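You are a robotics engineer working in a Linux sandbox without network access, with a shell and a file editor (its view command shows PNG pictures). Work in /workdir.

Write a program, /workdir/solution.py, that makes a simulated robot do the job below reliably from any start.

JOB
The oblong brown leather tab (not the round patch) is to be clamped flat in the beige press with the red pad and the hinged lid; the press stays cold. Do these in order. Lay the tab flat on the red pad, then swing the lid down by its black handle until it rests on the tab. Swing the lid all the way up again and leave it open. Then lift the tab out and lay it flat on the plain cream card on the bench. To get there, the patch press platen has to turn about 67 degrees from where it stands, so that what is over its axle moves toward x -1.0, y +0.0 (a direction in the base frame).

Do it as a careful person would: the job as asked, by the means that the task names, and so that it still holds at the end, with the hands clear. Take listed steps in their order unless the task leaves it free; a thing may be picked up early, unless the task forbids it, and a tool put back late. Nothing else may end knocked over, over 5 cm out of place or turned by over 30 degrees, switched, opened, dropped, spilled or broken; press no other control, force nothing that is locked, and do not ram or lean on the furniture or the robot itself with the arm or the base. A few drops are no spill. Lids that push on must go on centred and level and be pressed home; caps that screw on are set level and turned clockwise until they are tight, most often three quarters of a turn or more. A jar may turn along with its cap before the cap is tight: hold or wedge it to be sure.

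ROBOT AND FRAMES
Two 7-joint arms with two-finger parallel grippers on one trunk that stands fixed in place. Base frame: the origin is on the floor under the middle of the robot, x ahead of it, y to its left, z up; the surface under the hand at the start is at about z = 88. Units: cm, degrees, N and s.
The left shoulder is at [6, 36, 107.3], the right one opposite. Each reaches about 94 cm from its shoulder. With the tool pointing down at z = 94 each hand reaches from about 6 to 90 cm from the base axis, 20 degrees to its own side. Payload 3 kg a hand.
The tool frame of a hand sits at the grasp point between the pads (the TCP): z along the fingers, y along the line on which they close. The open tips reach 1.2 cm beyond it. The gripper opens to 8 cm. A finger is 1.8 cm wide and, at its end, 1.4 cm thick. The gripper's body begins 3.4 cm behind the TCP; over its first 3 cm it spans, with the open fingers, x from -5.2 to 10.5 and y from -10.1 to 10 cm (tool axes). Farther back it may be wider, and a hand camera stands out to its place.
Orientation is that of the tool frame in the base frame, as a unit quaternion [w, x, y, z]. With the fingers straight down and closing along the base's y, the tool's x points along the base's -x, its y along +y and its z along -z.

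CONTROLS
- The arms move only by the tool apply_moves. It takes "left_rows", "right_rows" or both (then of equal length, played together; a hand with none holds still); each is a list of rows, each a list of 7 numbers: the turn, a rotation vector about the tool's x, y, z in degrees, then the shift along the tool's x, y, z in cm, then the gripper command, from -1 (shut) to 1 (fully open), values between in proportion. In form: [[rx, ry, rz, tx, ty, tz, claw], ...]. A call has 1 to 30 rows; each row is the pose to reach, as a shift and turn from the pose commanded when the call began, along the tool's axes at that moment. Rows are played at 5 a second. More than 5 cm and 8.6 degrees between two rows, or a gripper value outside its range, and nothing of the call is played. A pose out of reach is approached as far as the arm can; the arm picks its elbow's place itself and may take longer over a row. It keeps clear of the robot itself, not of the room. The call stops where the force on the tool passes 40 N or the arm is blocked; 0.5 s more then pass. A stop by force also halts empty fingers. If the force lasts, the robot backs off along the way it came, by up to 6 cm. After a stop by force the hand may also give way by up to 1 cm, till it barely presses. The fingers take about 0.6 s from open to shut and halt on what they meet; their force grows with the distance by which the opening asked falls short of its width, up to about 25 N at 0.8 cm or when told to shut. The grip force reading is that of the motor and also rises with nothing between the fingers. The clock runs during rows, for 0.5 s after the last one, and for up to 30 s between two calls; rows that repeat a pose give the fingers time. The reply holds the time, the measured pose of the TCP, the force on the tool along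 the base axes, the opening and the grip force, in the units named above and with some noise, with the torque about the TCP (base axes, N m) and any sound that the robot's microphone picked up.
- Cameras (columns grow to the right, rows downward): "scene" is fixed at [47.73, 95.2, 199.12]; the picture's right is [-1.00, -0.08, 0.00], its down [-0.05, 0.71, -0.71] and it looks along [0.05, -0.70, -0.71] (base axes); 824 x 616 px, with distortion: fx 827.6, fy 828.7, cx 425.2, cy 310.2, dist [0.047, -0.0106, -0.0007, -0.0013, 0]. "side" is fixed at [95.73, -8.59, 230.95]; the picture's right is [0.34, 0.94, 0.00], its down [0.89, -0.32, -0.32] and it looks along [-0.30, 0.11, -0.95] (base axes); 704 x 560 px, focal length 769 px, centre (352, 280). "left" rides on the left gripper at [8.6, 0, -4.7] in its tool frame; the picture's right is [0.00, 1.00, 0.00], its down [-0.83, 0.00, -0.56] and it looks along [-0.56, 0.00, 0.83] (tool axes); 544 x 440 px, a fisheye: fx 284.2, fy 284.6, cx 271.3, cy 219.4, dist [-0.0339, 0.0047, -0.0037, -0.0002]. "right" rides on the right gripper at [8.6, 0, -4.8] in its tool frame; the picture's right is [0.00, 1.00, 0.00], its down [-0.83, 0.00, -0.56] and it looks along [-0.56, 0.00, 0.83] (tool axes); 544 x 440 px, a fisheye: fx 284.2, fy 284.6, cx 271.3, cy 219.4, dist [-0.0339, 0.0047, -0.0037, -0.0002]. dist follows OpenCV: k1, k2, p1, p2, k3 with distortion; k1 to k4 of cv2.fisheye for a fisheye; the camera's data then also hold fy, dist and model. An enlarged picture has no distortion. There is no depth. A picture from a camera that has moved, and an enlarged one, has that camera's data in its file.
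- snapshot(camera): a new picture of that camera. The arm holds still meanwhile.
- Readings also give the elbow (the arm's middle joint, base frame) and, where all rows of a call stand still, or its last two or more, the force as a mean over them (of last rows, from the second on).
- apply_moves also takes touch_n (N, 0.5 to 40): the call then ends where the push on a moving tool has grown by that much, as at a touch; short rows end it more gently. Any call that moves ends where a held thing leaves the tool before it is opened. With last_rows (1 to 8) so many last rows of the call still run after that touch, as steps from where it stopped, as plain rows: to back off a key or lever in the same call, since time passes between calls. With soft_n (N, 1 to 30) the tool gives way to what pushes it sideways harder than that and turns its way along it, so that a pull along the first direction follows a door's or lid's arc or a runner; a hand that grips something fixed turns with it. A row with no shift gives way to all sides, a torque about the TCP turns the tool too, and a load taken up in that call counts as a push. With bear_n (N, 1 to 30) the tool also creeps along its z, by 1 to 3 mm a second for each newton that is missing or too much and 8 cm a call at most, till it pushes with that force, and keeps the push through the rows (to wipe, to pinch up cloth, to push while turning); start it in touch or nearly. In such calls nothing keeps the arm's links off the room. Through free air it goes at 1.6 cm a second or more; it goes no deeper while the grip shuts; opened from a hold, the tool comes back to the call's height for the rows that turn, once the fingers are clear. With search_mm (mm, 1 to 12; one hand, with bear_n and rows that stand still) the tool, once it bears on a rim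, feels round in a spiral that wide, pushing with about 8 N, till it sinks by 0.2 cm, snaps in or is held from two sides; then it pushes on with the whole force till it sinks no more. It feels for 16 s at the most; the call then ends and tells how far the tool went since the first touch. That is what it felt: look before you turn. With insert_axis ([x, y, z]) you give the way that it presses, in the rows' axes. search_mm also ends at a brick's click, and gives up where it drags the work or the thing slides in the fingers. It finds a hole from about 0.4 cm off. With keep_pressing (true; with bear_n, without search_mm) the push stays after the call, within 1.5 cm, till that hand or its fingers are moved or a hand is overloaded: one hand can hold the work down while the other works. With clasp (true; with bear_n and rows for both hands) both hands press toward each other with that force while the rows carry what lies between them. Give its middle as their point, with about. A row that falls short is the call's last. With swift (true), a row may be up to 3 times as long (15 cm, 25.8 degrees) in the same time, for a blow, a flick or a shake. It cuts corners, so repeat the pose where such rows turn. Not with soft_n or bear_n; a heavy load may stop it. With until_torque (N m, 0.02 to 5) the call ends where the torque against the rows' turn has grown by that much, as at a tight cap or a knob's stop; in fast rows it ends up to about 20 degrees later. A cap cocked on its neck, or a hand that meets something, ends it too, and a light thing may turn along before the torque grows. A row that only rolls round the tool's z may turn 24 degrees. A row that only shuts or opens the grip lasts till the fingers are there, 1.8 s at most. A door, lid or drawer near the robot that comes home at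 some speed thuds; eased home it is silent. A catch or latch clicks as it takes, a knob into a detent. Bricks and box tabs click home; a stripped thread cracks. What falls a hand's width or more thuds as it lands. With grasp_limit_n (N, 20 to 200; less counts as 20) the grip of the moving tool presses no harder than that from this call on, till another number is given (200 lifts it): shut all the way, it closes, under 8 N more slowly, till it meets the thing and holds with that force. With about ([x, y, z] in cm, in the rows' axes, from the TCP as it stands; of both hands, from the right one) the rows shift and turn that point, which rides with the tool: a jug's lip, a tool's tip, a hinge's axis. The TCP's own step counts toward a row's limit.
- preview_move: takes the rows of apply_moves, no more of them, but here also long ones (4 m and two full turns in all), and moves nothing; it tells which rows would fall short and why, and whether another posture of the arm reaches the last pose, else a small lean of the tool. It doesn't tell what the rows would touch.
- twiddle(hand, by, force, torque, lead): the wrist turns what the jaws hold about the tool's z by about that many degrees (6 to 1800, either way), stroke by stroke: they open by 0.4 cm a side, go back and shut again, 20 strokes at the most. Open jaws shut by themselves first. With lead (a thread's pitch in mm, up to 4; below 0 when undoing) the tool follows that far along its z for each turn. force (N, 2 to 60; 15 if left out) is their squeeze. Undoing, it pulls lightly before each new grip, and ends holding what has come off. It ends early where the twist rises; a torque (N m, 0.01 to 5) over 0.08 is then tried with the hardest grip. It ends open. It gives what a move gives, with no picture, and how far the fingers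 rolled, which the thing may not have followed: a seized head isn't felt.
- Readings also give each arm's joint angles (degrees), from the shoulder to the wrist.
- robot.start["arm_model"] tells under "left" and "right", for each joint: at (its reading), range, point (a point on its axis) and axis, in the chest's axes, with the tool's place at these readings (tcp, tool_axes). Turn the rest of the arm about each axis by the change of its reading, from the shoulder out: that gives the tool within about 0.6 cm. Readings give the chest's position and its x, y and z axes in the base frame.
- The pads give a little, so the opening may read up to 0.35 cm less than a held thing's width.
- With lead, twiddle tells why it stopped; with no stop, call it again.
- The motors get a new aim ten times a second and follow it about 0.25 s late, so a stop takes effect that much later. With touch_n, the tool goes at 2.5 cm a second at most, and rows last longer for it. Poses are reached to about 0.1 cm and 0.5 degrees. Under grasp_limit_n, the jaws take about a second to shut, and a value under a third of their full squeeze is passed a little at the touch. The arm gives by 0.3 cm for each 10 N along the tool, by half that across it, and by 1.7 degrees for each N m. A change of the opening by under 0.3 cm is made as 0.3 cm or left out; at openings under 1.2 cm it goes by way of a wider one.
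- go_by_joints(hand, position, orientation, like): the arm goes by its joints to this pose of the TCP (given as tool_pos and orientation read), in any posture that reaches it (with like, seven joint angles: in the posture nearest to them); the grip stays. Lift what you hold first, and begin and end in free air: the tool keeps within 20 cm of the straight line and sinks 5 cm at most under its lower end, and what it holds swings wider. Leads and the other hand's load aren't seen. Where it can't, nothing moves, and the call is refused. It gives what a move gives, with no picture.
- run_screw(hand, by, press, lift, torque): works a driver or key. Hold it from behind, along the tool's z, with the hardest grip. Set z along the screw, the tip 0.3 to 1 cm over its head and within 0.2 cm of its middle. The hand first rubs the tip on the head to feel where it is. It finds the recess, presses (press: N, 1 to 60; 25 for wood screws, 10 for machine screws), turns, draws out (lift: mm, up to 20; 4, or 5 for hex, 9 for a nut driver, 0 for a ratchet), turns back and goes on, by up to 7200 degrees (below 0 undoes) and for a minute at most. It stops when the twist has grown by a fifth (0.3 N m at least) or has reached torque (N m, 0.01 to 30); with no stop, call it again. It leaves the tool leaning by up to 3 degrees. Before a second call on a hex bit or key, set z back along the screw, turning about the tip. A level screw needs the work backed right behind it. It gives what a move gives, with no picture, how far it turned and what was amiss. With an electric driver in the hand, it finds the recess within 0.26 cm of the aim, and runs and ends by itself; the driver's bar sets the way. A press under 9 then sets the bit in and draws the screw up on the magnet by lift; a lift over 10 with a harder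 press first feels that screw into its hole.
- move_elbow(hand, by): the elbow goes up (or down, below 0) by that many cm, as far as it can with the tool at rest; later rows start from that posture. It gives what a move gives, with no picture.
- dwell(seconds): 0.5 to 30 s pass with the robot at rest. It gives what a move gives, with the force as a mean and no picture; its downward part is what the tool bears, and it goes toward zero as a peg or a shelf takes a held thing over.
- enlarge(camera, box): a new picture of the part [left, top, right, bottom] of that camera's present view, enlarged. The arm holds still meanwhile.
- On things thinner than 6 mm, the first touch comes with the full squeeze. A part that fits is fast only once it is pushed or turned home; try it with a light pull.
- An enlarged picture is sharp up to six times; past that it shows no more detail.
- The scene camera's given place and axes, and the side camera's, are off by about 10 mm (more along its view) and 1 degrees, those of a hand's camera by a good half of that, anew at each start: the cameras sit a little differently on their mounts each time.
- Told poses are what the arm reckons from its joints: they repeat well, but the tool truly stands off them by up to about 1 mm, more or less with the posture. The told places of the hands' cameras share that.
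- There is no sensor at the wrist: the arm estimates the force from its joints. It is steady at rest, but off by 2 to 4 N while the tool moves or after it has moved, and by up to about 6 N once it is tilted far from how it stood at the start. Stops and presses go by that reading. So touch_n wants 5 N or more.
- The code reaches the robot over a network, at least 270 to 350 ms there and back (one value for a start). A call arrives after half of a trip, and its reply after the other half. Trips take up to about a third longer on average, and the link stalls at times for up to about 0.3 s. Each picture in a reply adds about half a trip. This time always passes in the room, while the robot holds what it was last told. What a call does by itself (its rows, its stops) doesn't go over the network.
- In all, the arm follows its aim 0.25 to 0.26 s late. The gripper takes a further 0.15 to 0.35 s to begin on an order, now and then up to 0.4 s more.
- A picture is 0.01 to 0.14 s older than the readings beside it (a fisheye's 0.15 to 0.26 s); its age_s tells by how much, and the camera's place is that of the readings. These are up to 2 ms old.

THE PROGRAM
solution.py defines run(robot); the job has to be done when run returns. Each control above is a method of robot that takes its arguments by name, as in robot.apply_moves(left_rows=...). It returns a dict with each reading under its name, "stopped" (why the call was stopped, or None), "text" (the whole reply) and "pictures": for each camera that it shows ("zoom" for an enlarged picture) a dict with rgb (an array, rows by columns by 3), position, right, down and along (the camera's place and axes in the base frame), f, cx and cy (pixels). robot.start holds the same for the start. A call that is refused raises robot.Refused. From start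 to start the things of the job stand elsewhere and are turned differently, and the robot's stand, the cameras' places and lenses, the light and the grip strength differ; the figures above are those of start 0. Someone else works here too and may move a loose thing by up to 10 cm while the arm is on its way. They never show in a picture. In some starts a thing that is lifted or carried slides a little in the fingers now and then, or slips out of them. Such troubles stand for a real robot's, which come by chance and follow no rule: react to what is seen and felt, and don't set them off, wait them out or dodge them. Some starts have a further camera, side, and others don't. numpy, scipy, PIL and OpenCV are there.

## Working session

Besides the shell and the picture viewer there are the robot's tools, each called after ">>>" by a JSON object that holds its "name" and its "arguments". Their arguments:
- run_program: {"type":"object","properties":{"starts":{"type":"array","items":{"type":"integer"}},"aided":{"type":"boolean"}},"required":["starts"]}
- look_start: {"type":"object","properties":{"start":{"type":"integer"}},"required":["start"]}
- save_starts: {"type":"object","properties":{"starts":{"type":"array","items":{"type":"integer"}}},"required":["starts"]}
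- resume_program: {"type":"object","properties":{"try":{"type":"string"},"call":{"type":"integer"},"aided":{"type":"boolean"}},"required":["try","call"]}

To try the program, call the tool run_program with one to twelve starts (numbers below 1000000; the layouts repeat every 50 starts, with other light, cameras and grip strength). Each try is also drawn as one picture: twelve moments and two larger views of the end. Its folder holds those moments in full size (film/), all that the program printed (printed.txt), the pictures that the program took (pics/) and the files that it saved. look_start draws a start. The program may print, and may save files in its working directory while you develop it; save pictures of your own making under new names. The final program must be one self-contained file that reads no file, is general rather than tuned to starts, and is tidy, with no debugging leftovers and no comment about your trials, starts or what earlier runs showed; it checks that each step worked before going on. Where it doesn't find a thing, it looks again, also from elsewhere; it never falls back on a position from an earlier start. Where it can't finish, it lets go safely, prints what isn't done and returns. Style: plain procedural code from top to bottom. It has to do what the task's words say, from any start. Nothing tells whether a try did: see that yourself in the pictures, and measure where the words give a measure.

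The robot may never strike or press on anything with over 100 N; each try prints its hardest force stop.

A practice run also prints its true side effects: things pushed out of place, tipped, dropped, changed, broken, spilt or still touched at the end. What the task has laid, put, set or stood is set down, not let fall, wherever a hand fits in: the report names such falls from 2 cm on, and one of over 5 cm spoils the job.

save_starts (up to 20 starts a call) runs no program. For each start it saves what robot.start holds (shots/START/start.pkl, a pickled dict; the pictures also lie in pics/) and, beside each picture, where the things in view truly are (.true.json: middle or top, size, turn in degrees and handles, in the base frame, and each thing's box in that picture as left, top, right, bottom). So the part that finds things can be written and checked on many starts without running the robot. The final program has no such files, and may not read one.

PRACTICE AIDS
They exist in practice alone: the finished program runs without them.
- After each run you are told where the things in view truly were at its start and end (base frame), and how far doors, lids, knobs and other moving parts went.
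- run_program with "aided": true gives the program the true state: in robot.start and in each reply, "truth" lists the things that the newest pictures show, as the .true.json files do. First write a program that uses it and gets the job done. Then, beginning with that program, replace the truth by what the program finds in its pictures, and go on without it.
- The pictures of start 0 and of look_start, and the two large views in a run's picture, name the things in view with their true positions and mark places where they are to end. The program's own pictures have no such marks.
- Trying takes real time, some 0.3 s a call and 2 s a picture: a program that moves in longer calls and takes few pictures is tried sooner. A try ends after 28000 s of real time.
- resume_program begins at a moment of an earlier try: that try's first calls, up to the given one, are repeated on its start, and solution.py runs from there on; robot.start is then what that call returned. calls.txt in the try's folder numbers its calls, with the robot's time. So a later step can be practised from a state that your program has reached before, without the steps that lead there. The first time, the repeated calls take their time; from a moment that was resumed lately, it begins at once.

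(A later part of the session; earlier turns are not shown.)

```bash
cd /workdir && wc -l dev/main.py && sed -n 1,330p dev/main.py
```

```text
917 dev/main.py
"""Clamps the leather tab in the patch press, opens the press again and lays the tab on the card.

The left hand handles the tab, and the right hand the lid if it reaches it well. Things are found by fitting
their outlines to pictures of the hand cameras, whose mounts are first calibrated on the red pad.
A place is [x, y, z, yaw, pitch, roll] and a pose is (point, axes), in cm and degrees.
The press frame lies on the middle of the pad's top, with x toward the hinge.
"""
from itertools import product

import cv2
import numpy as np
from scipy.optimize import least_squares
from scipy.spatial.transform import Rotation

BENCH_Z = 88.0
TAB = np.array([9.0, 4.0, 0.5])
CARD = np.array([9.0, 6.0, 0.1])
PAD = np.array([16.9, 17.9, 0.7])
PAD_HEIGHT = 5.2
HINGE = (11.4, 0.0, 4.8)
BAR = np.array([-18.5, 1.5, 3.0])  # where the left hand grips the handle, from the hinge of the shut lid
LID_DOWN, LID_UP = 2.6, 70.0
PRESS_BOXES = np.array([[(-14.4, -11.5, -5.2), (14.5, 11.5, -0.7)],  # base
                        [(-8.5, -9.0, -0.7), (8.5, 9.0, 0.0)],  # pad
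                        [(-13.3, -7.7, -0.7), (-9.9, -4.3, 1.9)],  # heat dial
                        [(9.0, -7.0, -0.7), (14.0, 7.0, 6.5)]])  # hinge
LID_BOX = np.array([(-19.5, -9.0, -4.8), (-3.5, 9.0, -1.8)])
HANDLE_BOX = np.array([(-19.4, -5.9, -1.8), (-15.6, 5.9, 3.9)])
HAND_BOXES = [[(-1.8, -10, -4.2), (1.8, 10, -3.35), 0.6],  # face of the gripper
              [(-2.7, -10, -10.7), (2.7, 10, -7), 1.8],  # its body
              [(-5.2, -1.7, -8), (-3, 1.7, -4.4), 1.2],  # its plug
              [(7.4, -1.4, -6), (9.3, 1.4, -4.7), 1.4],  # face of the camera
              [(7.4, -1.4, -8.2), (10.8, 1.4, -6.2), 1.4],  # its body
              [(-4, -4, -27), (4, 4, -10.7), 2.7]]  # wrist
CAMERA = np.array([8.6, 0, -4.8])
GRIP_TILT = 27  # a tilted hand reaches the pad and keeps clear of the open lid
SHUT, OFF_BAR, APART, AROUND_BAR, OFF_TAB, AROUND_TAB, OPEN = 0.0, 2.4, 3.0, 3.2, 5.5, 6.5, 8.0  # of the jaws
SIDE = {'left': 1, 'right': -1}
DOWN = np.diag([-1.0, 1.0, -1.0])
UP = np.array([0.0, 0.0, 1.0])
FIXED = 1e-3

now = {}  # the latest readings
known = {}  # the latest places of 'press', 'tab' and 'card', and the angle of the 'lid'
mount = {}  # shift and turn of each hand camera from where it is told to be
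tones = {}  # colours of the 'beige' press, the 'red' pad and the 'wood' in the left camera


# Geometry

def spin(axes, degrees):
    return Rotation.from_euler(axes, degrees, degrees=True).as_matrix()


def facing(heading, tilt=0, lean=0):
    """Tool axes with the fingers down and tilted toward the heading; the camera is behind them."""
    return spin('ZYX', [heading, -tilt, lean]) @ DOWN


def placed(points, place):
    return place[:3] + np.asarray(points) @ spin('ZYX', place[3:]).T


def within(points, place):
    return (np.asarray(points) - place[:3]) @ spin('ZYX', place[3:])


def by_press(x, y, z, yaw=0, pitch=0):
    """The place in the base frame of what is given in the press frame."""
    return np.r_[placed([x, y, z], known['press']), known['press'][3] + yaw, pitch, 0]


def lid_place(angle):
    return by_press(*HINGE, pitch=angle)


def lattice(low, high, step):
    ticks = [np.linspace(a, b, int(np.ceil((b - a) / step)) + 1) for a, b in zip(low, high)]
    return np.array(list(product(*ticks)))


def slab(size, radius):
    """Corners of a flat box with a rounded outline."""
    turns = np.radians(np.arange(4)[:, None] * 90 + np.linspace(0, 90, 4))
    arcs = np.dstack([np.cos(turns), np.sin(turns)])
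    ring = (np.sign(arcs[:, 1:2]) * (size[:2] / 2 - radius) + radius * arcs).reshape(-1, 2)
    return np.array([[x, y, z] for z in (-size[2] / 2, size[2] / 2) for x, y in ring])


def gap(points, low, high):
    """Distance of the nearest point from a box; below zero inside it."""
    beyond = np.maximum(low - points, points - high)
    return (np.linalg.norm(np.maximum(beyond, 0), axis=-1) + np.minimum(beyond.max(-1), 0)).min()


def on_press(point):
    x, y, z = within(point, known['press'])
    return x > -16 and abs(y) < 12 and z > -1.5


# Pictures

def prepare(pic, hand):
    """Adds log colours, blanked outside the lens's circle and where the fingers are."""
    shades = np.log(cv2.GaussianBlur(pic['rgb'].astype(np.float32), (0, 0), 0.7) + 6)
    down, right = np.indices(shades.shape[:2]) - np.array([pic['cy'], pic['cx']])[:, None, None]
    shades[(np.hypot(right, down) > 1.02 * pic['f']) | (down > 0.35 * pic['f'])] = np.nan
    return dict(pic, hand=hand, shades=shades, axes=np.array([pic['right'], pic['down'], pic['along']]).T)


def snap(robot, hand):
    robot.dwell(seconds=0.5)
    return prepare(robot.snapshot(camera=hand)['pictures'][hand], hand)


def rays_to(pic, points):
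    error = mount[pic['hand']]
    return ((points - pic['position']) @ pic['axes'] - error[:3]) @ spin('xyz', error[3:])


def shades_along(pic, rays):
    x, y, z = np.moveaxis(rays, -1, 0)
    r = np.hypot(x, y) + 1e-9
    angle = np.arctan2(r, z)
    scale = angle * np.polyval([*pic['dist'][::-1], 1], angle ** 2) / r
    pixels = np.dstack([pic['f'] * x * scale + pic['cx'], pic['fy'] * y * scale + pic['cy']])
    return cv2.remap(pic['shades'], pixels.astype(np.float32), None, cv2.INTER_LINEAR, borderValue=(np.nan,) * 3)


def shades_at(pic, points):
    return shades_along(pic, rays_to(pic, points))


def chroma(shades):
    return shades[..., :2] - shades[..., 1:]


def like_pad(shades):
    return chroma(shades)[..., 0]


def like_card(shades):
    wood = tones['wood'] - tones['beige']
    return -1.2 * np.clip((chroma(shades) - tones['beige']) @ wood / (wood @ wood), 0.1, 0.7)


def like_tab(shades):
    """Leather is dark, and its hue lies between the wood's and the pad's; gloss only makes it paler."""
    wood, red = tones['wood'] - tones['beige'], tones['red'] - tones['beige']
    glossy, matt = 0.3 * wood + 0.35 * red, 0.72 * wood + 0.39 * red
    off, line = chroma(shades) - tones['beige'] - glossy, matt - glossy
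    apart = np.linalg.norm(off - np.clip(off @ line / (line @ line), 0, 1)[..., None] * line, axis=-1)
    return -3 * np.minimum(apart, 0.15) - 0.3 * shades[..., 0]


def search(pics, likeness, size, middle, span, yaws):
    """Score and place of the best level rectangle within the span round the middle."""
    cell = 0.25
    dx, dy = np.meshgrid(*[np.arange(-s - size[1], s + size[1] + 4, cell) - 2 for s in span], indexing='ij')
    points = middle + np.dstack([dx, dy, 0 * dx])
    slopes, views = np.zeros((2, *dx.shape), np.float32), np.zeros(dx.shape, np.float32)
    for pic in pics:
        slope = np.array(np.gradient(cv2.GaussianBlur(likeness(shades_at(pic, points)), (0, 0), 1.0), cell))
        views += np.isfinite(slope).all(0)
        slopes += np.nan_to_num(slope / np.sqrt((slope ** 2).sum(0) + 0.1))
    slopes /= np.maximum(views, 1)
    n = int(np.hypot(*size[:2]) / 2 / cell) + 3
    offsets = np.moveaxis(np.mgrid[-n:n + 1, -n:n + 1], 0, -1) * cell
    outside = (np.abs(dx) > span[0]) | (np.abs(dy) > span[1])
    found = []
    for yaw in yaws:
        beyond = (np.abs(offsets @ spin('z', yaw)[:2, :2]) - size[:2] / 2).max(-1)
        rim = np.array(np.gradient(np.clip(-beyond, -cell, cell)), np.float32)
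        score = sum(cv2.filter2D(s, -1, k) for s, k in zip(slopes, rim)) / np.hypot(*rim).sum() - outside
        found.append((score.max(), np.r_[points.reshape(-1, 3)[score.argmax()], yaw, 0, 0]))
    return max(found, key=lambda item: item[0])


def edges(pic, corners, likeness, leeway):
    """Looks for a convex body's outline near where its corners put it.

    Gives points of that outline, as weights over the corners, and the planes of sight they were seen in.
    """
    rays = rays_to(pic, corners)
    ahead = rays.mean(0)
    basis = Rotation.align_vectors([ahead], [UP])[0].as_matrix()
    depth = rays @ basis[:, 2]
    flat = rays @ basis[:, :2] / depth[:, None]
    first = cv2.convexHull(flat.astype(np.float32), returnPoints=False).ravel()
    second = np.roll(first, -1)
    lengths = np.linalg.norm(flat[second] - flat[first], axis=1)
    along = np.interp(np.arange(100) / 100 * lengths.sum(), np.cumsum([0, *lengths]), np.arange(len(first) + 1))
    side, share = along.astype(int), along[:, None] % 1
    weights = np.eye(len(corners))[first[side]] * (1 - share) + np.eye(len(corners))[second[side]] * share
    tangents = (flat[second] - flat[first])[side] / lengths[side, None]
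    step = 0.5 / pic['f']
    n = int(leeway / np.linalg.norm(ahead) / step) + 6
    across = (weights @ flat)[:, None] + step * np.arange(-n, n + 1)[:, None] * (tangents[:, None, ::-1] * [1, -1])
    sight = np.dstack([across, np.ones(across.shape[:2])]) @ basis.T
    profile = likeness(shades_along(pic, sight))
    fall = np.nan_to_num(profile[:, :-4] - profile[:, 4:])
    peak = (fall * np.exp(-0.7 * np.linspace(-1, 1, fall.shape[1]) ** 2))[:, 2:-2].argmax(1) + 2
    rows, around = np.arange(len(side))[:, None], peak[:, None] + np.arange(-2, 3)
    strength = np.maximum(fall[rows, around], 1e-6)
    seen = (sight[rows, around + 2] * strength[..., None] ** 2).sum(1)
    planes = np.cross(tangents @ basis[:, :2].T, seen)
    clear = (strength[:, 2] > 0.06) & np.isfinite(profile).all(1)
    weights /= depth
    return (weights / weights.sum(1)[:, None])[clear], (planes / np.linalg.norm(planes, axis=1)[:, None])[clear]


def fit(pics, body, likeness, place, slack, leeways=(1.2, 0.8, 0.5, 0.3), hands=()):
    """Moves a body, and the camera mounts of the given hands, till its outline meets the pictures' edges.

    Gives the share of the outline that was met in each picture, and the body's place.
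    """
    guess = np.concatenate([place, *[np.zeros(6) for _ in hands]])
    slack = np.concatenate([slack, *[[0.3, 0.3, 0.5, 0.4, 0.4, 0.4] for _ in hands]])

    def corners(moved):
        values = guess + moved * slack
        mount.update(zip(hands, values[6:].reshape(-1, 6)))
        return placed(body, values[:6])

    def misses(moved):
        points = corners(moved)
        rays = [rays_to(pic, weights @ points) for pic, (weights, _) in zip(pics, outlines)]
        return [pic['f'] * (ray * planes).sum(1) / np.linalg.norm(ray, axis=1)
                for pic, ray, (_, planes) in zip(pics, rays, outlines)]

    def errors(moved):
        return np.r_[softness * np.arcsinh(np.concatenate(misses(moved)) / softness), moved]

    moved = np.zeros(len(guess))
    for leeway in leeways:
        outlines = [edges(pic, corners(moved), likeness, leeway) for pic in pics]
        softness = 2 * leeway
        moved = moved + least_squares(lambda change: errors(moved + change), 0 * moved, max_nfev=20).x
    place = (guess + moved * slack)[:6]
    allowed = [1 + 0.12 * pic['f'] / np.linalg.norm(place[:3] - pic['position']) for pic in pics]
    return np.array([(np.abs(miss) < limit).sum() / 100 for miss, limit in zip(misses(moved), allowed)]), place


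# Motion

def shoulder(hand):
    return np.array([6, 36 * SIDE[hand], 107.3])


def azimuth(hand, point):
    x, y, _ = point - shoulder(hand)
    return np.degrees(np.arctan2(y, x))


def pose(hand):
    return np.array(now[hand + '_tool_pos']), Rotation.from_quat(np.roll(now[hand + '_orientation'], -1)).as_matrix()


def angles(hand, point, axes):
    """Heading, tilt and lean of the tool, with the heading in the range that the wrist can turn through."""
    heading, tilt, lean = Rotation.from_matrix(axes @ DOWN).as_euler('ZYX', degrees=True)
    middle = azimuth(hand, point) - 60 * SIDE[hand]
    return np.array([middle + (heading - middle + 180) % 360 - 180, -tilt, lean])


def line(hand, start, end, step=4.0):
    first, last = angles(hand, *start), angles(hand, *end)
    count = max(np.linalg.norm(end[0] - start[0]) / step, np.abs(last - first).sum() / 7.5, 1)
    return [(start[0] + share * (end[0] - start[0]), facing(*(first + share * (last - first))))
            for share in np.linspace(0, 1, int(np.ceil(count)) + 1)[1:]]


def rows_for(hand, path, width):
    point, axes = pose(hand)
    rows = []
    for p, a in path:
        turn = Rotation.from_matrix(axes.T @ a).as_rotvec(degrees=True)
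        if rows and np.linalg.norm(turn - rows[-1][:3]) > 180:  # the same way round, past half a turn
            turn *= 1 - 360 / np.linalg.norm(turn)
        rows.append([*turn.tolist(), *((p - point) @ axes).tolist(), width / 4 - 1])
    return rows


def play(robot, hand, path, width, **options):
    """Follows the poses; False if the move was stopped."""
    for first in range(0, len(path), 23):
        now.update(robot.apply_moves(**{hand + '_rows': rows_for(hand, path[first:first + 23], width)}, **options))
        if now['stopped']:
            return False
    return True


def glide(robot, hand, end, width, step=4.0, **options):
    return play(robot, hand, line(hand, pose(hand), end, step), width, **options)


def shift(robot, hand, by, width, step=1.5, **options):
    point, axes = pose(hand)
    return glide(robot, hand, (point + by, axes), width, step, **options)


def grip(robot, hand, width):
    play(robot, hand, [pose(hand)] * 2, width)


def holds_tab():
    return abs(now['left_grip_width'] - TAB[1]) < 0.45


def holds_bar(hand):
    return abs(now[hand + '_grip_width'] - 1.8) < 0.4


def hand_points(width):
    """Points all over a hand in its tool frame, but for the fingertips."""
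    finger = np.vstack([lattice((-0.9, 0, -1), (0.9, 1.4, -0.3), 1), lattice((-1, 1, -3.3), (1, 2.3, -1.7), 1)])
    finger += [0, width / 2, 0]
    return np.vstack([finger, finger * [1, -1, 1], *[lattice(*box) for box in HAND_BOXES]])


def fingertips(width):
    tip = lattice((-0.9, width / 2, 0.4), (0.9, width / 2 + 1.4, 1.1), 0.9)
    return np.vstack([tip, tip * [1, -1, 1]])


def clearance(tool, parts, lid_boxes=(LID_BOX, HANDLE_BOX), lid_angle=None):
    """How far these parts of a hand in this pose stay from the bench and the press."""
    points = tool[0] + parts @ tool[1].T
    near_press = within(points, known['press'])
    near_lid = within(points, lid_place(known['lid'] if lid_angle is None else lid_angle))
```

```bash
cd /workdir && sed -n 330,640p dev/main.py
```

```text
    near_lid = within(points, lid_place(known['lid'] if lid_angle is None else lid_angle))
    return min(near_press[:, 2].min() + PAD_HEIGHT, *[gap(near_press, *box) for box in PRESS_BOXES],
               *[gap(near_lid, *box) for box in lid_boxes])


def strain(hand, point, axes):
    """A cost for an arm that is stretched or folded, or a wrist that is turned far; endless out of reach."""
    wrist = point - 20.7 * axes[:, 2] - shoulder(hand)
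    along = wrist @ axes[:, 2]
    stretch = np.hypot(along, np.sqrt(wrist @ wrist - along ** 2) - 8.8)
    turn = SIDE[hand] * (angles(hand, point, axes)[0] - azimuth(hand, point))
    if not 20 < stretch < 71.6:
        return np.inf
    return 0.3 * max(stretch - 69, 34 - stretch, 0) + max(turn - 30, -150 - turn, 0) / 15 + abs(turn + 40) / 200


def route(hand, start, end, parts):
    """A path that goes up and back from the press as little as it must to keep its distance, or None."""
    least = min(2.5, clearance(start, parts), clearance(end, parts)) - 0.25
    best_cost, best = np.inf, None
    for rise, back in sorted(product((0, 2, 5, 10, 18), (0, 6, 14)), key=sum):
        if rise + back > best_cost:
            break
        detour = np.array([-back, 0, rise])
        stops = [start, (start[0] + detour, start[1]), (end[0] + detour, end[1]), end] if rise + back else [start, end]
        legs = list(zip(stops, stops[1:]))
        room = np.array([clearance(tool, parts) for leg in legs for tool in line(hand, *leg, step=1.5)])
        cost = rise + back + 10 * np.maximum(1.3 - room, 0).sum()
        if room.min() > least and cost < best_cost:
            best_cost, best = cost, [tool for leg in legs for tool in line(hand, *leg)]
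    return best


def in_reach(robot, hand, path, width):
    some = [path[k] for k in np.unique(np.linspace(0, len(path) - 1, 30).round().astype(int))]
    return 'every row is in reach' in robot.preview_move(**{hand + '_rows': rows_for(hand, some, width)})['text']


def choose(robot, hand, options, width):
    """The best option that is free and in reach, and the path to its last stop; (None, None) if none is.

    An option has a 'cost', the 'stops' to go by, the 'work' pose that follows them and perhaps a 'load'.
    """
    parts, tips = hand_points(width), fingertips(width)
    rated = []
    for option in options:
        cost = option['cost'] + max(strain(hand, *stop) for stop in [*option['stops'], option['work']])
        if np.isfinite(cost):
            room = min(clearance(option['stops'][-1], parts), clearance(option['work'], parts))
            if room > 0.5:
                rated.append((cost + 4 * max(1.1 - room, 0), option))
    for _, option in sorted(rated, key=lambda item: item[0])[:25]:
        stops = [pose(hand), *option['stops']]
        legs = [route(hand, start, end, np.vstack([parts, tips, *option.get('load', [])]))
                for start, end in zip(stops, stops[1:])]
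        if all(legs) and in_reach(robot, hand, sum(legs, []) + [option['work']], width):
            return option, sum(legs, [])
    return None, None


def go_to(robot, hand, poses, width=OPEN):
    """Takes the empty hand to the easiest of these (cost, pose) pairs; False if it didn't get there."""
    option, path = choose(robot, hand, [dict(cost=c, stops=[p], work=p) for c, p in poses], width)
    return option is not None and play(robot, hand, path, width)


def rest_pose(hand):
    return np.array([45, 42 * SIDE[hand], BENCH_Z + 44]), facing(0)


def withdraw(robot, hand):
    if not go_to(robot, hand, [(0, rest_pose(hand))]):
        shift(robot, hand, -8 * pose(hand)[1][:, 2], now[hand + '_grip_width'])
        glide(robot, hand, rest_pose(hand), OPEN)


# Finding things

def spot_press(robot):
    """Finds the pad roughly, in the start pictures or else from other spots over the bench."""
    pics = [prepare(robot.start['pictures'][hand], hand) for hand in SIDE]
    for hand, x, y in (('left', 50, 15), ('right', 50, -15), ('left', 40, 40), ('right', 40, -40), (None, 0, 0)):
        score, place = max((search([pic], like_pad, PAD, np.array([75, 0, BENCH_Z + PAD_HEIGHT]), (25, 45),
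                                   range(-20, 21, 4)) for pic in pics), key=lambda item: item[0])
        if score > 0.45:
            return place
        if hand:
            glide(robot, hand, (np.array([x, y, BENCH_Z + 44]), facing(0)), OPEN)
            pics = [snap(robot, hand)]
    raise RuntimeError('the press was not found')


def measure_press(robot):
    """Fits the pad and both cameras' mounts to views from several sides, and notes the colours."""
    mount.update(left=np.zeros(6), right=np.zeros(6))
    known.update(press=spot_press(robot), lid=LID_UP)
    views = [((-19, 2, 24), 45, 5, 22), ((-16, 4, 22), -10, 12, 0), ((-21, 6, 13), -15, 33, 0),
             ((-16, 14, 22), -70, 8, 15)]
    for back in (0, 3, 6):
        pics = [prepare(robot.start['pictures'][hand], hand) for hand in SIDE]
        for hand, other in (('right', 'left'), ('left', 'right')):
            withdraw(robot, other)
            for (x, y, z), heading, tilt, pitch in views:
                view = by_press(x - back, y * SIDE[hand], z, pitch=-pitch)
                if go_to(robot, hand, [(0, (view[:3], spin('ZYX', view[3:]) @ facing(heading * SIDE[hand], tilt)))]):
                    pics.append(snap(robot, hand))
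        met, pad = fit(pics, slab(PAD, 0.3) - PAD[2] / 2 * UP, like_pad, known['press'], [3, 3, 0.3, 5, FIXED, FIXED],
                       (2.5, 1.5, 0.8, 0.5, 0.3), tuple(SIDE))
        good = {hand: [pic for pic, share in zip(pics, met) if pic['hand'] == hand and share > 0.7] for hand in SIDE}
        if all(len(good[hand]) >= 4 for hand in SIDE):
            break
    else:
        raise RuntimeError('the press could not be measured')
    known['press'] = pad
    for name, low, high in (('beige', (-13.5, -9, -0.7), (-9.5, 9, -0.7)), ('red', (-7, -8, 0), (7, 8, 0)),
                            ('wood', (-30, -20, -PAD_HEIGHT), (-17, 20, -PAD_HEIGHT))):
        patch = placed(lattice(low, high, 0.7), pad)[None]
        tones[name] = np.nanmedian([chroma(shades_at(pic, patch)) for pic in good['left']], (0, 1, 2))


def bench_z():
    return known['press'][2] - PAD_HEIGHT


def looks(name):
    """Size, corners and colour measure of the tab or the card."""
    return (TAB, slab(TAB, 1.0), like_tab) if name == 'tab' else (CARD, slab(CARD, 0.05), like_card)


def spot(pics, name, middle, span):
    """The rough place of the tab or the card, or None. The tab may also lie on the press or lean on it."""
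    size, _, likeness = looks(name)
    heights = (0.4, 2.7, 5.2) if name == 'tab' else (0.05,)
    score, place = max((search(pics, likeness, size, np.r_[middle[:2], bench_z() + z], span, range(0, 180, 6))
                        for z in heights), key=lambda item: item[0])
    return place if score > 0.33 else None


def shows_card(pic, place):
    """True if a cream margin of the card is seen there, as it is even with the tab on the card."""
    strips = [[[x, y, 0] for x in np.linspace(-4, 4, 17)] for y in (-2.6, 2.6, -3.6, 3.6)]
    margins, beyond = np.split(shades_at(pic, placed(strips, place)), 2)
    cream = np.linalg.norm(chroma(margins) - tones['beige'], axis=-1) < 0.1
    bright = margins[..., 2] > beyond[..., 2] + 0.15
    return (cream & bright).mean(1).max() > 0.85 and gap(within(place[:3], known['press']), *PRESS_BOXES[0]) > 2


def refine(pics, name, place):
    """The exact place of a thing whose height and slope are known, or None if it isn't seen there."""
    _, body, likeness = looks(name)
    met, place = fit(pics, body, likeness, place, [2, 2, FIXED, 10, FIXED, FIXED])
    return place if met.min() > 0.5 and (name == 'tab' or any(shows_card(pic, place) for pic in pics)) else None


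def measure(pics, name, place):
    """The exact place of the tab or the card from two views, or None."""
    if name == 'tab':
        met, place = fit(pics, *looks(name)[1:], place, [2, 2, 2, 10, 25, 10], (1.5, 1.2, 0.8, 0.5, 0.3))
        x, y, z = within(place[:3], known['press'])
        if z < 1 - PAD_HEIGHT:
            place = np.r_[place[:2], bench_z() + TAB[2] / 2, place[3], 0, 0]
        elif max(abs(x), abs(y)) < 7.5 and abs(z) < 1:
            place = np.r_[place[:2], known['press'][2] + TAB[2] / 2, place[3], 0, 0]
        else:
            return place if met.min() > 0.6 else None
    return refine(pics, name, place)


def views_of(target, distance):
    """(cost, pose) pairs from which the left camera sees a point; steep views are free of glare."""
    poses = []
    for turn, slant, farther in product(range(-135, 31, 15), (18, 28, 38, 48), (0, 6)):
        heading = azimuth('left', target) + turn
        camera = target + (distance + farther) * spin('ZY', [heading, -slant])[:, 2]
        axes = facing(heading, slant - 20)
        poses.append((slant / 20 + farther / 8, (camera - axes @ CAMERA, axes)))
    return poses


def look_closely(robot, name, near, distance):
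    """Measures the tab or the card from two sides; None if it isn't near that point."""
    pics, parts = [], hand_points(OPEN)
    for _ in range(2):
        poses = [(cost + np.linalg.norm(point - pose('left')[0]) / 60, (point, axes))
                 for cost, (point, axes) in views_of(near, distance)
                 if all(np.linalg.norm(point + axes @ CAMERA - pic['position']) > 9 for pic in pics)]
        if not go_to(robot, 'left', [p for p in poses if clearance(p[1], parts) > 3]):
            return None
        pics.append(snap(robot, 'left'))
    place = spot(pics, name, near, (13, 13))
    return None if place is None else measure(pics, name, place)


def leads(robot, name):
    """Points where the thing may be: where it was last, then what pictures of the whole bench suggest."""
    middle, span = by_press(-25, 20, 0), (22, 45)
    if name in known:
        yield known[name][:3]
    elif (place := spot([prepare(robot.start['pictures']['left'], 'left')], name, middle, span)) is not None:
        yield place[:3]
    for x, y in product((-22, -30), (5, 30, -15, 55)):
        if go_to(robot, 'left', views_of(by_press(x, y, -PAD_HEIGHT)[:3], 45)):
            if (place := spot([snap(robot, 'left')], name, middle, span)) is not None:
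                yield place[:3]
    if name == 'tab':
        yield known['press'][:3]


def locate(robot, name):
    for count, near in enumerate(leads(robot, name)):
        place = look_closely(robot, name, near, 22 + 5 * (count % 2))
        if place is not None:
            known[name] = place
            return place
    raise RuntimeError(f'the {name} was not found')


# The tab

def tool_on(tab, tilt, along=0.0):
    """The tool's pose with the fingers across the tab and their tips level with its underside."""
    height = 1.17 * np.cos(np.radians(tilt)) + 0.8 * abs(np.sin(np.radians(tilt)))
    return placed([along, 0, height - TAB[2] / 2], tab), spin('ZYX', tab[3:]) @ facing(0, tilt)


def both_ways(place):
    return place, place * [1, 1, 1, 1, -1, -1] + [0, 0, 0, 180, 0, 0]


def raised(tool, by):
    return tool[0] + by * UP, tool[1]


def touch_down(robot, hand, tool, width, tolerance):
    """Lowers the hand softly onto the pose; False if it keeps meeting something higher up."""
    if not glide(robot, hand, raised(tool, 0.9), width, step=1.5):
        return False
    for _ in range(3):
        robot.dwell(seconds=0.5)
        glide(robot, hand, raised(tool, -0.3), width, step=0.1, touch_n=5)
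        if pose(hand)[0][2] < tool[0][2] + tolerance:
            return True
        shift(robot, hand, 0.3 * UP, width)
    return False


def free_spots(near):
    """(cost, point) pairs for the tab on the open bench, clear of the press and the card."""
    points = [by_press(x, y, TAB[2] / 2 - PAD_HEIGHT)[:3] for x, y in product((-26, -30, -34), range(-6, 40, 3))]
    spots = [(np.linalg.norm(point - near) / 5 + max(11 - np.linalg.norm(point - known['card'][:3]), 0), point)
             for point in points]
    return sorted(spots, key=lambda item: item[0])


def slide_clear(robot, tab):
    """Draws a tab that can't be gripped to where it can, with the fingertips of either hand on top of it."""
    goal = by_press(-3, 1, 0)[:3] if on_press(tab[:3]) else free_spots(tab[:3])[0][1]
    drag, parts = (goal - tab[:3]) * [1, 1, 0], hand_points(APART)
    turns = [90, 270, *(known['press'][3] - tab[3] + np.arange(0, 360, 10))]
    options = []
    for turn, tilt, along in product(turns, (31, GRIP_TILT, 15, 0), (0, 2.8, -2.8, 3.7, -3.7)):
        point, axes = work = tool_on(np.r_[placed([along, 0, TAB[2]], tab), tab[3] + turn, 0, 0], tilt)
        if all(clearance((point + share * drag, axes), parts) > 0.5 for share in np.linspace(0, 1, 8)):
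            options.append(dict(cost=abs(turn % 180 - 90) / 30 + abs(along), stops=[raised(work, 1.2)], work=work,
                                width=APART if turn % 180 == 90 and along == 0 else SHUT))
    for hand in SIDE:
        option, path = choose(robot, hand, options, APART)
        if option is not None:
            break
        withdraw(robot, hand)
    else:
        raise RuntimeError('the tab lies out of reach')
    width = option['width']
    if play(robot, hand, path, width) and touch_down(robot, hand, option['work'], width, 0.4):
        push = dict(bear_n=8, insert_axis=(-UP @ pose(hand)[1]).tolist())
        play(robot, hand, [pose(hand)] * 5, width, **push)
        shift(robot, hand, drag, width, step=0.7, **push)
        known['tab'] = np.r_[tab[:3] + drag, tab[3:]]
    shift(robot, hand, -3 * pose(hand)[1][:, 2], width)
    if hand == 'right':
        withdraw(robot, hand)


def grips(tab, tried):
    """Ways to take the tab across its width. The 'hold' is the hand's tilt and its shift along the tab."""
    parts, tips = hand_points(AROUND_TAB), fingertips(AROUND_TAB)
    options = []
    for way, tilt, along in product(both_ways(tab), (GRIP_TILT, 20, 10, 0, -10), (0, 1.2, -1.2, 2.4, -2.4)):
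        work = tool_on(way, tilt, along)
        hover = work[0] + [-6 * on_press(tab[:3]), 0, 10], work[1]
        camera = within(work[0] + 10 * work[1][:, 0], known['press'])
        among_tools = camera[0] > -18 and camera[2] < -1
        failures = sum(np.linalg.norm(work[0] - point) < 0.7 for point in tried)
        if clearance(raised(work, 1), tips) > 0.5 and clearance(raised(work, 2.5), parts) > 0.3:
            options.append(dict(cost=0.15 * (GRIP_TILT - tilt) + 0.6 * abs(along) + 2 * among_tools + 2 * failures,
                                stops=[hover], work=work, way=way, hold=(tilt, along)))
    return options


def still_there(robot, tab):
    """The tab's place in a new picture, or None if it isn't where it was."""
    seen = refine([snap(robot, 'left')], 'tab', tab)
    return seen if seen is not None and np.linalg.norm(seen[:3] - tab[:3]) < 1 else None


def close_in(robot, tab, hold, sure):
    """Brings the open hand just over the tab. Gives the pose to grip in, or None if the tab has moved."""
    seen = still_there(robot, tab)
    if seen is None and not sure:
        return None
    tab = tab if seen is None else seen
```

```bash
cd /workdir && sed -n 640,930p dev/main.py; cat dev/t_ext.py
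```

```text
    tab = tab if seen is None else seen
    work = tool_on(tab, *hold)
    arrived = glide(robot, 'left', raised(work, 2.5), AROUND_TAB, step=2)
    return work if arrived and (sure or still_there(robot, tab) is not None) else None


def pick_up(robot, tab, tried):
    """Takes the tab and gives the hold; else gives None and adds the grip's point to those tried in vain."""
    again = sum(np.linalg.norm(tab[:3] - point) < 3 for point in tried)
    option, path = choose(robot, 'left', grips(tab, tried), AROUND_TAB) if again < 5 else (None, None)
    if option is None:
        slide_clear(robot, tab)
        tried.clear()
        return None
    tried.append(option['work'][0])
    work = play(robot, 'left', path, AROUND_TAB) and close_in(robot, option['way'], option['hold'], again > 1)
    if not work:
        return None
    if touch_down(robot, 'left', work, AROUND_TAB, 0.4):
        if gap(within(work[0] + fingertips(AROUND_TAB) @ work[1].T, known['card']), -CARD / 2, CARD / 2) < 1.5:
            shift(robot, 'left', 0.2 * UP, AROUND_TAB)  # the jaws must pass over the card
        grip(robot, 'left', SHUT)
        if holds_tab():
            shift(robot, 'left', 1.5 * UP, SHUT)
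            tried.clear()
            return option['hold']
        grip(robot, 'left', AROUND_TAB)
    shift(robot, 'left', 2 * UP, AROUND_TAB)
    return None


def carry_options(places, hold, hover):
    """Ways to bring the tab over these (cost, place) pairs.

    It goes on or off the press lengthwise over the middle of the front edge, away from the heat dial.
    """
    options = []
    for cost, place in places:
        work = tool_on(place, *hold)
        stops = [raised(work, hover)]
        if on_press(known['tab'][:3]) != on_press(place[:3]):
            stops.insert(0, tool_on(by_press(-22, 3, 1.8, yaw=-8), *hold))
        load = within(placed(lattice(-TAB / 2, TAB / 2, 1), place), np.r_[work[0], 0, 0, 0]) @ work[1]
        options.append(dict(cost=cost, stops=stops, work=work, place=place, load=[load]))
    return options


def pad_places():
    return [(1.2 * (-1.5 - x) + 2 * y + abs(yaw + 20) / 100, by_press(x, y, TAB[2] / 2, yaw))
            for x, y, yaw in product((-1.5, -2.4, -3.3), (0, 1.5, 3), range(-50, 1, 5))]


def card_places():
    return [(0, way) for way in both_ways(known['card'] + np.r_[(CARD[2] + TAB[2]) / 2 * UP, 0, 0, 0])]


def bench_places():
    return [(cost, np.r_[point, azimuth('left', point) + turn, 0, 0])
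            for (cost, point), turn in product(free_spots(known['tab'][:3])[:4], (20, 0, -30, -60))]


def carry(robot, places, hold, hover):
    """Brings the held tab over the best of the places and gives that option; None if it didn't get there."""
    if not holds_tab():
        return None
    option, path = choose(robot, 'left', carry_options(places, hold, hover), TAB[1])
    if option is None:
        return None
    arrived = play(robot, 'left', path, SHUT) and holds_tab()
    known['tab'] = np.r_[pose('left')[0] - 1.2 * UP, 0, 0, 0]
    return option if arrived else None


def carry_to_card(robot, hold):
    """Brings the held tab close over the card, which is measured anew on the way; None if that fails."""
    for hover in (7, 15, 7, 7):
        if carry(robot, card_places(), hold, hover) is None:
            break
        pics, before = [snap(robot, 'left')], known['card']
        card = spot(pics, 'card', before, (13, 13))
        card = None if card is None else refine(pics, 'card', card)
        if card is not None:
            known['card'] = card
            if np.linalg.norm(card[:3] - before[:3]) < 1.5:
                return carry(robot, card_places(), hold, 2)
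    return None


def put_down(robot, target, hold):
    """Sets the held tab on the 'pad' or the 'card'; False if it slipped or had to be set on the bench."""
    option = carry(robot, pad_places(), hold, 1.5) if target == 'pad' else carry_to_card(robot, hold)
    on_target = option is not None
    if option is None and holds_tab():
        option = carry(robot, bench_places(), hold, 2)
    if option is None and holds_tab():
        raise RuntimeError('there is no way to set the tab down')
    laid = option is not None and touch_down(robot, 'left', option['work'], SHUT, 0.7) and holds_tab()
    if laid:
        known['tab'] = option['place']
        shift(robot, 'left', 0.15 * UP, SHUT)
    elif holds_tab():
        shift(robot, 'left', -8 * UP, SHUT, step=0.2, touch_n=7)
    else:
        print('The tab slipped out of the fingers and is taken up again.')
    width = OFF_TAB if holds_tab() else SHUT
    grip(robot, 'left', width)
    shift(robot, 'left', 3 * UP, width)
    if laid and not on_target:
        locate(robot, 'card')
    return laid and on_target


def lies_on(robot, target, tab):
    if target == 'pad':
        corners = np.abs(within(placed(slab(TAB, 1.0), tab), known['press']))
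        x, y, _ = within(tab[:3], known['press'])
        return (corners.max(0) < [PAD[0] / 2, PAD[1] / 2, 0.7]).all() and x < 0.5 and -2.5 < y < 3.7
    corners = np.abs(within(placed(slab(TAB, 1.0), tab), known['card']))
    inside = (corners.max(0) < [CARD[0] / 2 + 0.7, CARD[1] / 2, 0.8]).all()
    return inside and shows_card(snap(robot, 'left'), known['card'])


def lay_tab(robot, target):
    """Moves the tab onto the 'pad' or the 'card', taking it up again till it is seen to lie well there."""
    laid, tried = False, []
    for _ in range(25):
        tab = locate(robot, 'tab')
        if laid and lies_on(robot, target, tab):
            return
        hold = pick_up(robot, tab, tried)
        laid = hold is not None and put_down(robot, target, hold)
    raise RuntimeError(f'the tab could not be laid on the {target}')


# The lid

def tool_on_bar(angle, hand, pitch, lean, depth):
    """The tool's pose on the handle. It turns less than the lid does, and the round bar turns in the jaws."""
    side, down = SIDE[hand], np.clip((LID_UP - angle) / LID_UP, 0, 1)
    axes = spin('ZYX', [known['press'][3], -pitch + down * (pitch - 25), -lean * side]) @ facing(-90 * side)
    return placed(BAR * [1, side, 1], lid_place(angle)) - (depth - down * (depth - 0.2)) * axes[:, 2], axes


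def plan_bar_grip():
    """The style (hand, pitch, lean, depth) that reaches the handle of the open lid with the most room."""
    parts = hand_points(AROUND_BAR)
    rated = []
    for style in product(SIDE, range(20, 46, 2), range(0, 31, 5), (0.4, 0.7)):
        hand, _, lean, depth = style
        tool = tool_on_bar(LID_UP + 0.5, *style)
        if np.isfinite(cost := strain(hand, *tool)):
            room = clearance(tool, parts, [LID_BOX], LID_UP)
            rated.append((0.3 * cost + 3 * max(1.5 - room, 0) + lean / 40 + depth + 3 * (hand == 'left'), style))
    if not rated:
        raise RuntimeError('the handle is out of reach')
    return min(rated)[1]


def see_lid(pic):
    """The lid's angle at which the handle is darkest and its bar stands out from both sides, or None."""
    found = []
    for angle in np.arange(-2, LID_UP + 3, 0.1):
        lid = lid_place(angle)
        middle = placed([[BAR[0], y, BAR[2]] for y in np.linspace(-3, 3, 13)], lid)
        across = np.cross(middle[-1] - middle[0], middle[6] - pic['position'])
        strips = middle + np.array([-1.05, 1.05, -0.75, 0.75])[:, None, None] * across / np.linalg.norm(across)
        posts = placed([[[-17.3, y, z] for z in np.linspace(-0.8, 1.5, 13)] for y in (-5, 5)], lid)
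        shades = shades_at(pic, np.vstack([strips, posts]))
        steps = np.minimum(np.linalg.norm(shades[:2] - shades[2:4], axis=-1), 0.75)
        if np.isfinite(steps).all(0).sum() > 5:
            steps = np.nanmean(steps, 1)
            found.append((steps.sum() + steps.min() - 0.9 * np.nanmean(shades[2:].max(-1)), steps.min(), angle))
    _, contrast, angle = max(found, default=(0, 0, 0))
    return angle if contrast > 0.3 else None


def look_at_lid(robot, style):
    """Brings the hand before the handle and measures the lid's angle."""
    hand = style[0]
    for distance in (7, 10, 14, 7):
        point, axes = tool_on_bar(known['lid'], *style)
        if go_to(robot, hand, [(0, (point - distance * axes[:, 2], axes))], AROUND_BAR):
            angle = see_lid(snap(robot, hand))
            if angle is not None:
                expected, known['lid'] = known['lid'], float(np.clip(angle, 0, LID_UP))
                if abs(angle - expected) < 5:
                    return angle
    raise RuntimeError('the handle was not found')


def angle_in_hand(style):
    """The lid's angle that goes with the hand's position."""
    point, _ = pose(style[0])
    return min(np.arange(-4, LID_UP + 5, 0.2), key=lambda angle: np.linalg.norm(tool_on_bar(angle, *style)[0] - point))


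def pull_lid(robot, style, goal):
    """Swings the lid by its handle and lets go; True if it was felt to meet its stop."""
    hand, way = style[0], 1 if goal == LID_UP else -1
    felt = False
    if glide(robot, hand, tool_on_bar(known['lid'], *style), AROUND_BAR, step=0.7, touch_n=12):
        grip(robot, hand, SHUT)
        swing = np.arange(known['lid'], goal - 4 * way, 2.5 * way)[1:]
        if holds_bar(hand) and play(robot, hand, [tool_on_bar(angle, *style) for angle in swing], SHUT):
            for _ in range(3):
                rest = np.arange(angle_in_hand(style), goal + 4 * way, 0.4 * way)[1:]
                stopped = not play(robot, hand, [tool_on_bar(angle, *style) for angle in rest], SHUT, touch_n=9)
                felt = stopped and holds_bar(hand) and way * (goal - angle_in_hand(style)) < 0.6
                if felt or not stopped or not holds_bar(hand):
                    break
        known['lid'] = float(np.clip(angle_in_hand(style), 0, LID_UP))
        robot.dwell(seconds=1)
        grip(robot, hand, OFF_BAR)
    shift(robot, hand, -7 * pose(hand)[1][:, 2], max(OFF_BAR, now[hand + '_grip_width']), step=1)
    return felt


def lower_lid(robot, style):
    """Swings the lid down till it is felt to rest or seen to be shut; True if something props it up."""
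    for _ in range(4):
        if look_at_lid(robot, style) < LID_DOWN / 2 or pull_lid(robot, style, LID_DOWN):
            return known['lid'] > LID_DOWN / 2
    raise RuntimeError('the lid did not go down')


def raise_lid(robot, style):
    """Swings the lid up till it is seen to stand all the way open."""
    for _ in range(4):
        pull_lid(robot, style, LID_UP)
        if look_at_lid(robot, style) > LID_UP - 2:
            return
    raise RuntimeError('the lid did not go all the way up')


# The job

def let_go(robot):
    """Sets down what is still held and takes the hands away."""
    if holds_tab():
        shift(robot, 'left', -25 * UP, SHUT, step=0.2, touch_n=7)
        grip(robot, 'left', OFF_TAB)
        shift(robot, 'left', 3 * UP, OFF_TAB)
    for hand in ('right', 'left'):
        if holds_bar(hand):
            grip(robot, hand, OFF_BAR)
            shift(robot, hand, -7 * pose(hand)[1][:, 2], OFF_BAR)
        if 'press' in known:
            withdraw(robot, hand)


def run(robot):
    known.clear()
    now.update(robot.start)
    steps = ['lay the tab on the pad', 'swing the lid down onto it', 'swing the lid up', 'lay the tab on the card']
    done = 0
    try:
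        measure_press(robot)
        style = plan_bar_grip()
        locate(robot, 'card')
        for _ in range(3):
            lay_tab(robot, 'pad')
            done = 1
            withdraw(robot, 'left')
            rests_on_tab = lower_lid(robot, style)
            done = 2
            raise_lid(robot, style)
            withdraw(robot, style[0])
            done = 3 if rests_on_tab or lies_on(robot, 'pad', locate(robot, 'tab')) else 0
            if done:
                break
        else:
            raise RuntimeError('the tab did not stay under the lid')
        lay_tab(robot, 'card')
        withdraw(robot, 'left')
        print('The tab was clamped and lies on the card; the press is open.')
    except (RuntimeError, robot.Refused) as trouble:
        print(f'Stopped because {trouble}. Not done: {", ".join(steps[done:])}.')
        let_go(robot)
import sys;sys.path.insert(0,'dev')
import numpy as np, main as M
from main import *
def setpose(h,p,a):
    now[h+'_tool_pos']=p;now[h+'_orientation']=np.roll(Rotation.from_matrix(a).as_quat(),1)
M.in_reach=lambda *a:True
for px in (77,82):
    for py in (7.1,2.1,-2.9,-7.9,-12.9,-17.9,-22.9):
        known.update(press=np.array([px,py,93.2,0,0,0.]),lid=70,card=np.array([50,40,88.05,0,0,0.]))
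        tab=known['tab']=by_press(-28,10,-4.95,0)
        setpose('left',*raised(tool_on(tab,27),1.5))
        o,_=choose(None,'left',carry_options(pad_places(),(27,0),1.5),4.0)
        try:st=plan_bar_grip();st=(st,round(strain(st[0],*tool_on_bar(70.5,*st)),1),round(clearance(tool_on_bar(70.5,*st),hand_points(AROUND_BAR),[LID_BOX],70),1),round(strain(st[0],*tool_on_bar(0,*st)),1))
        except RuntimeError:st=None
        print(px,py,None if o is None else (np.round(within(o['place'][:3],known['press']),1)[:2],o['place'][3]),st)
```

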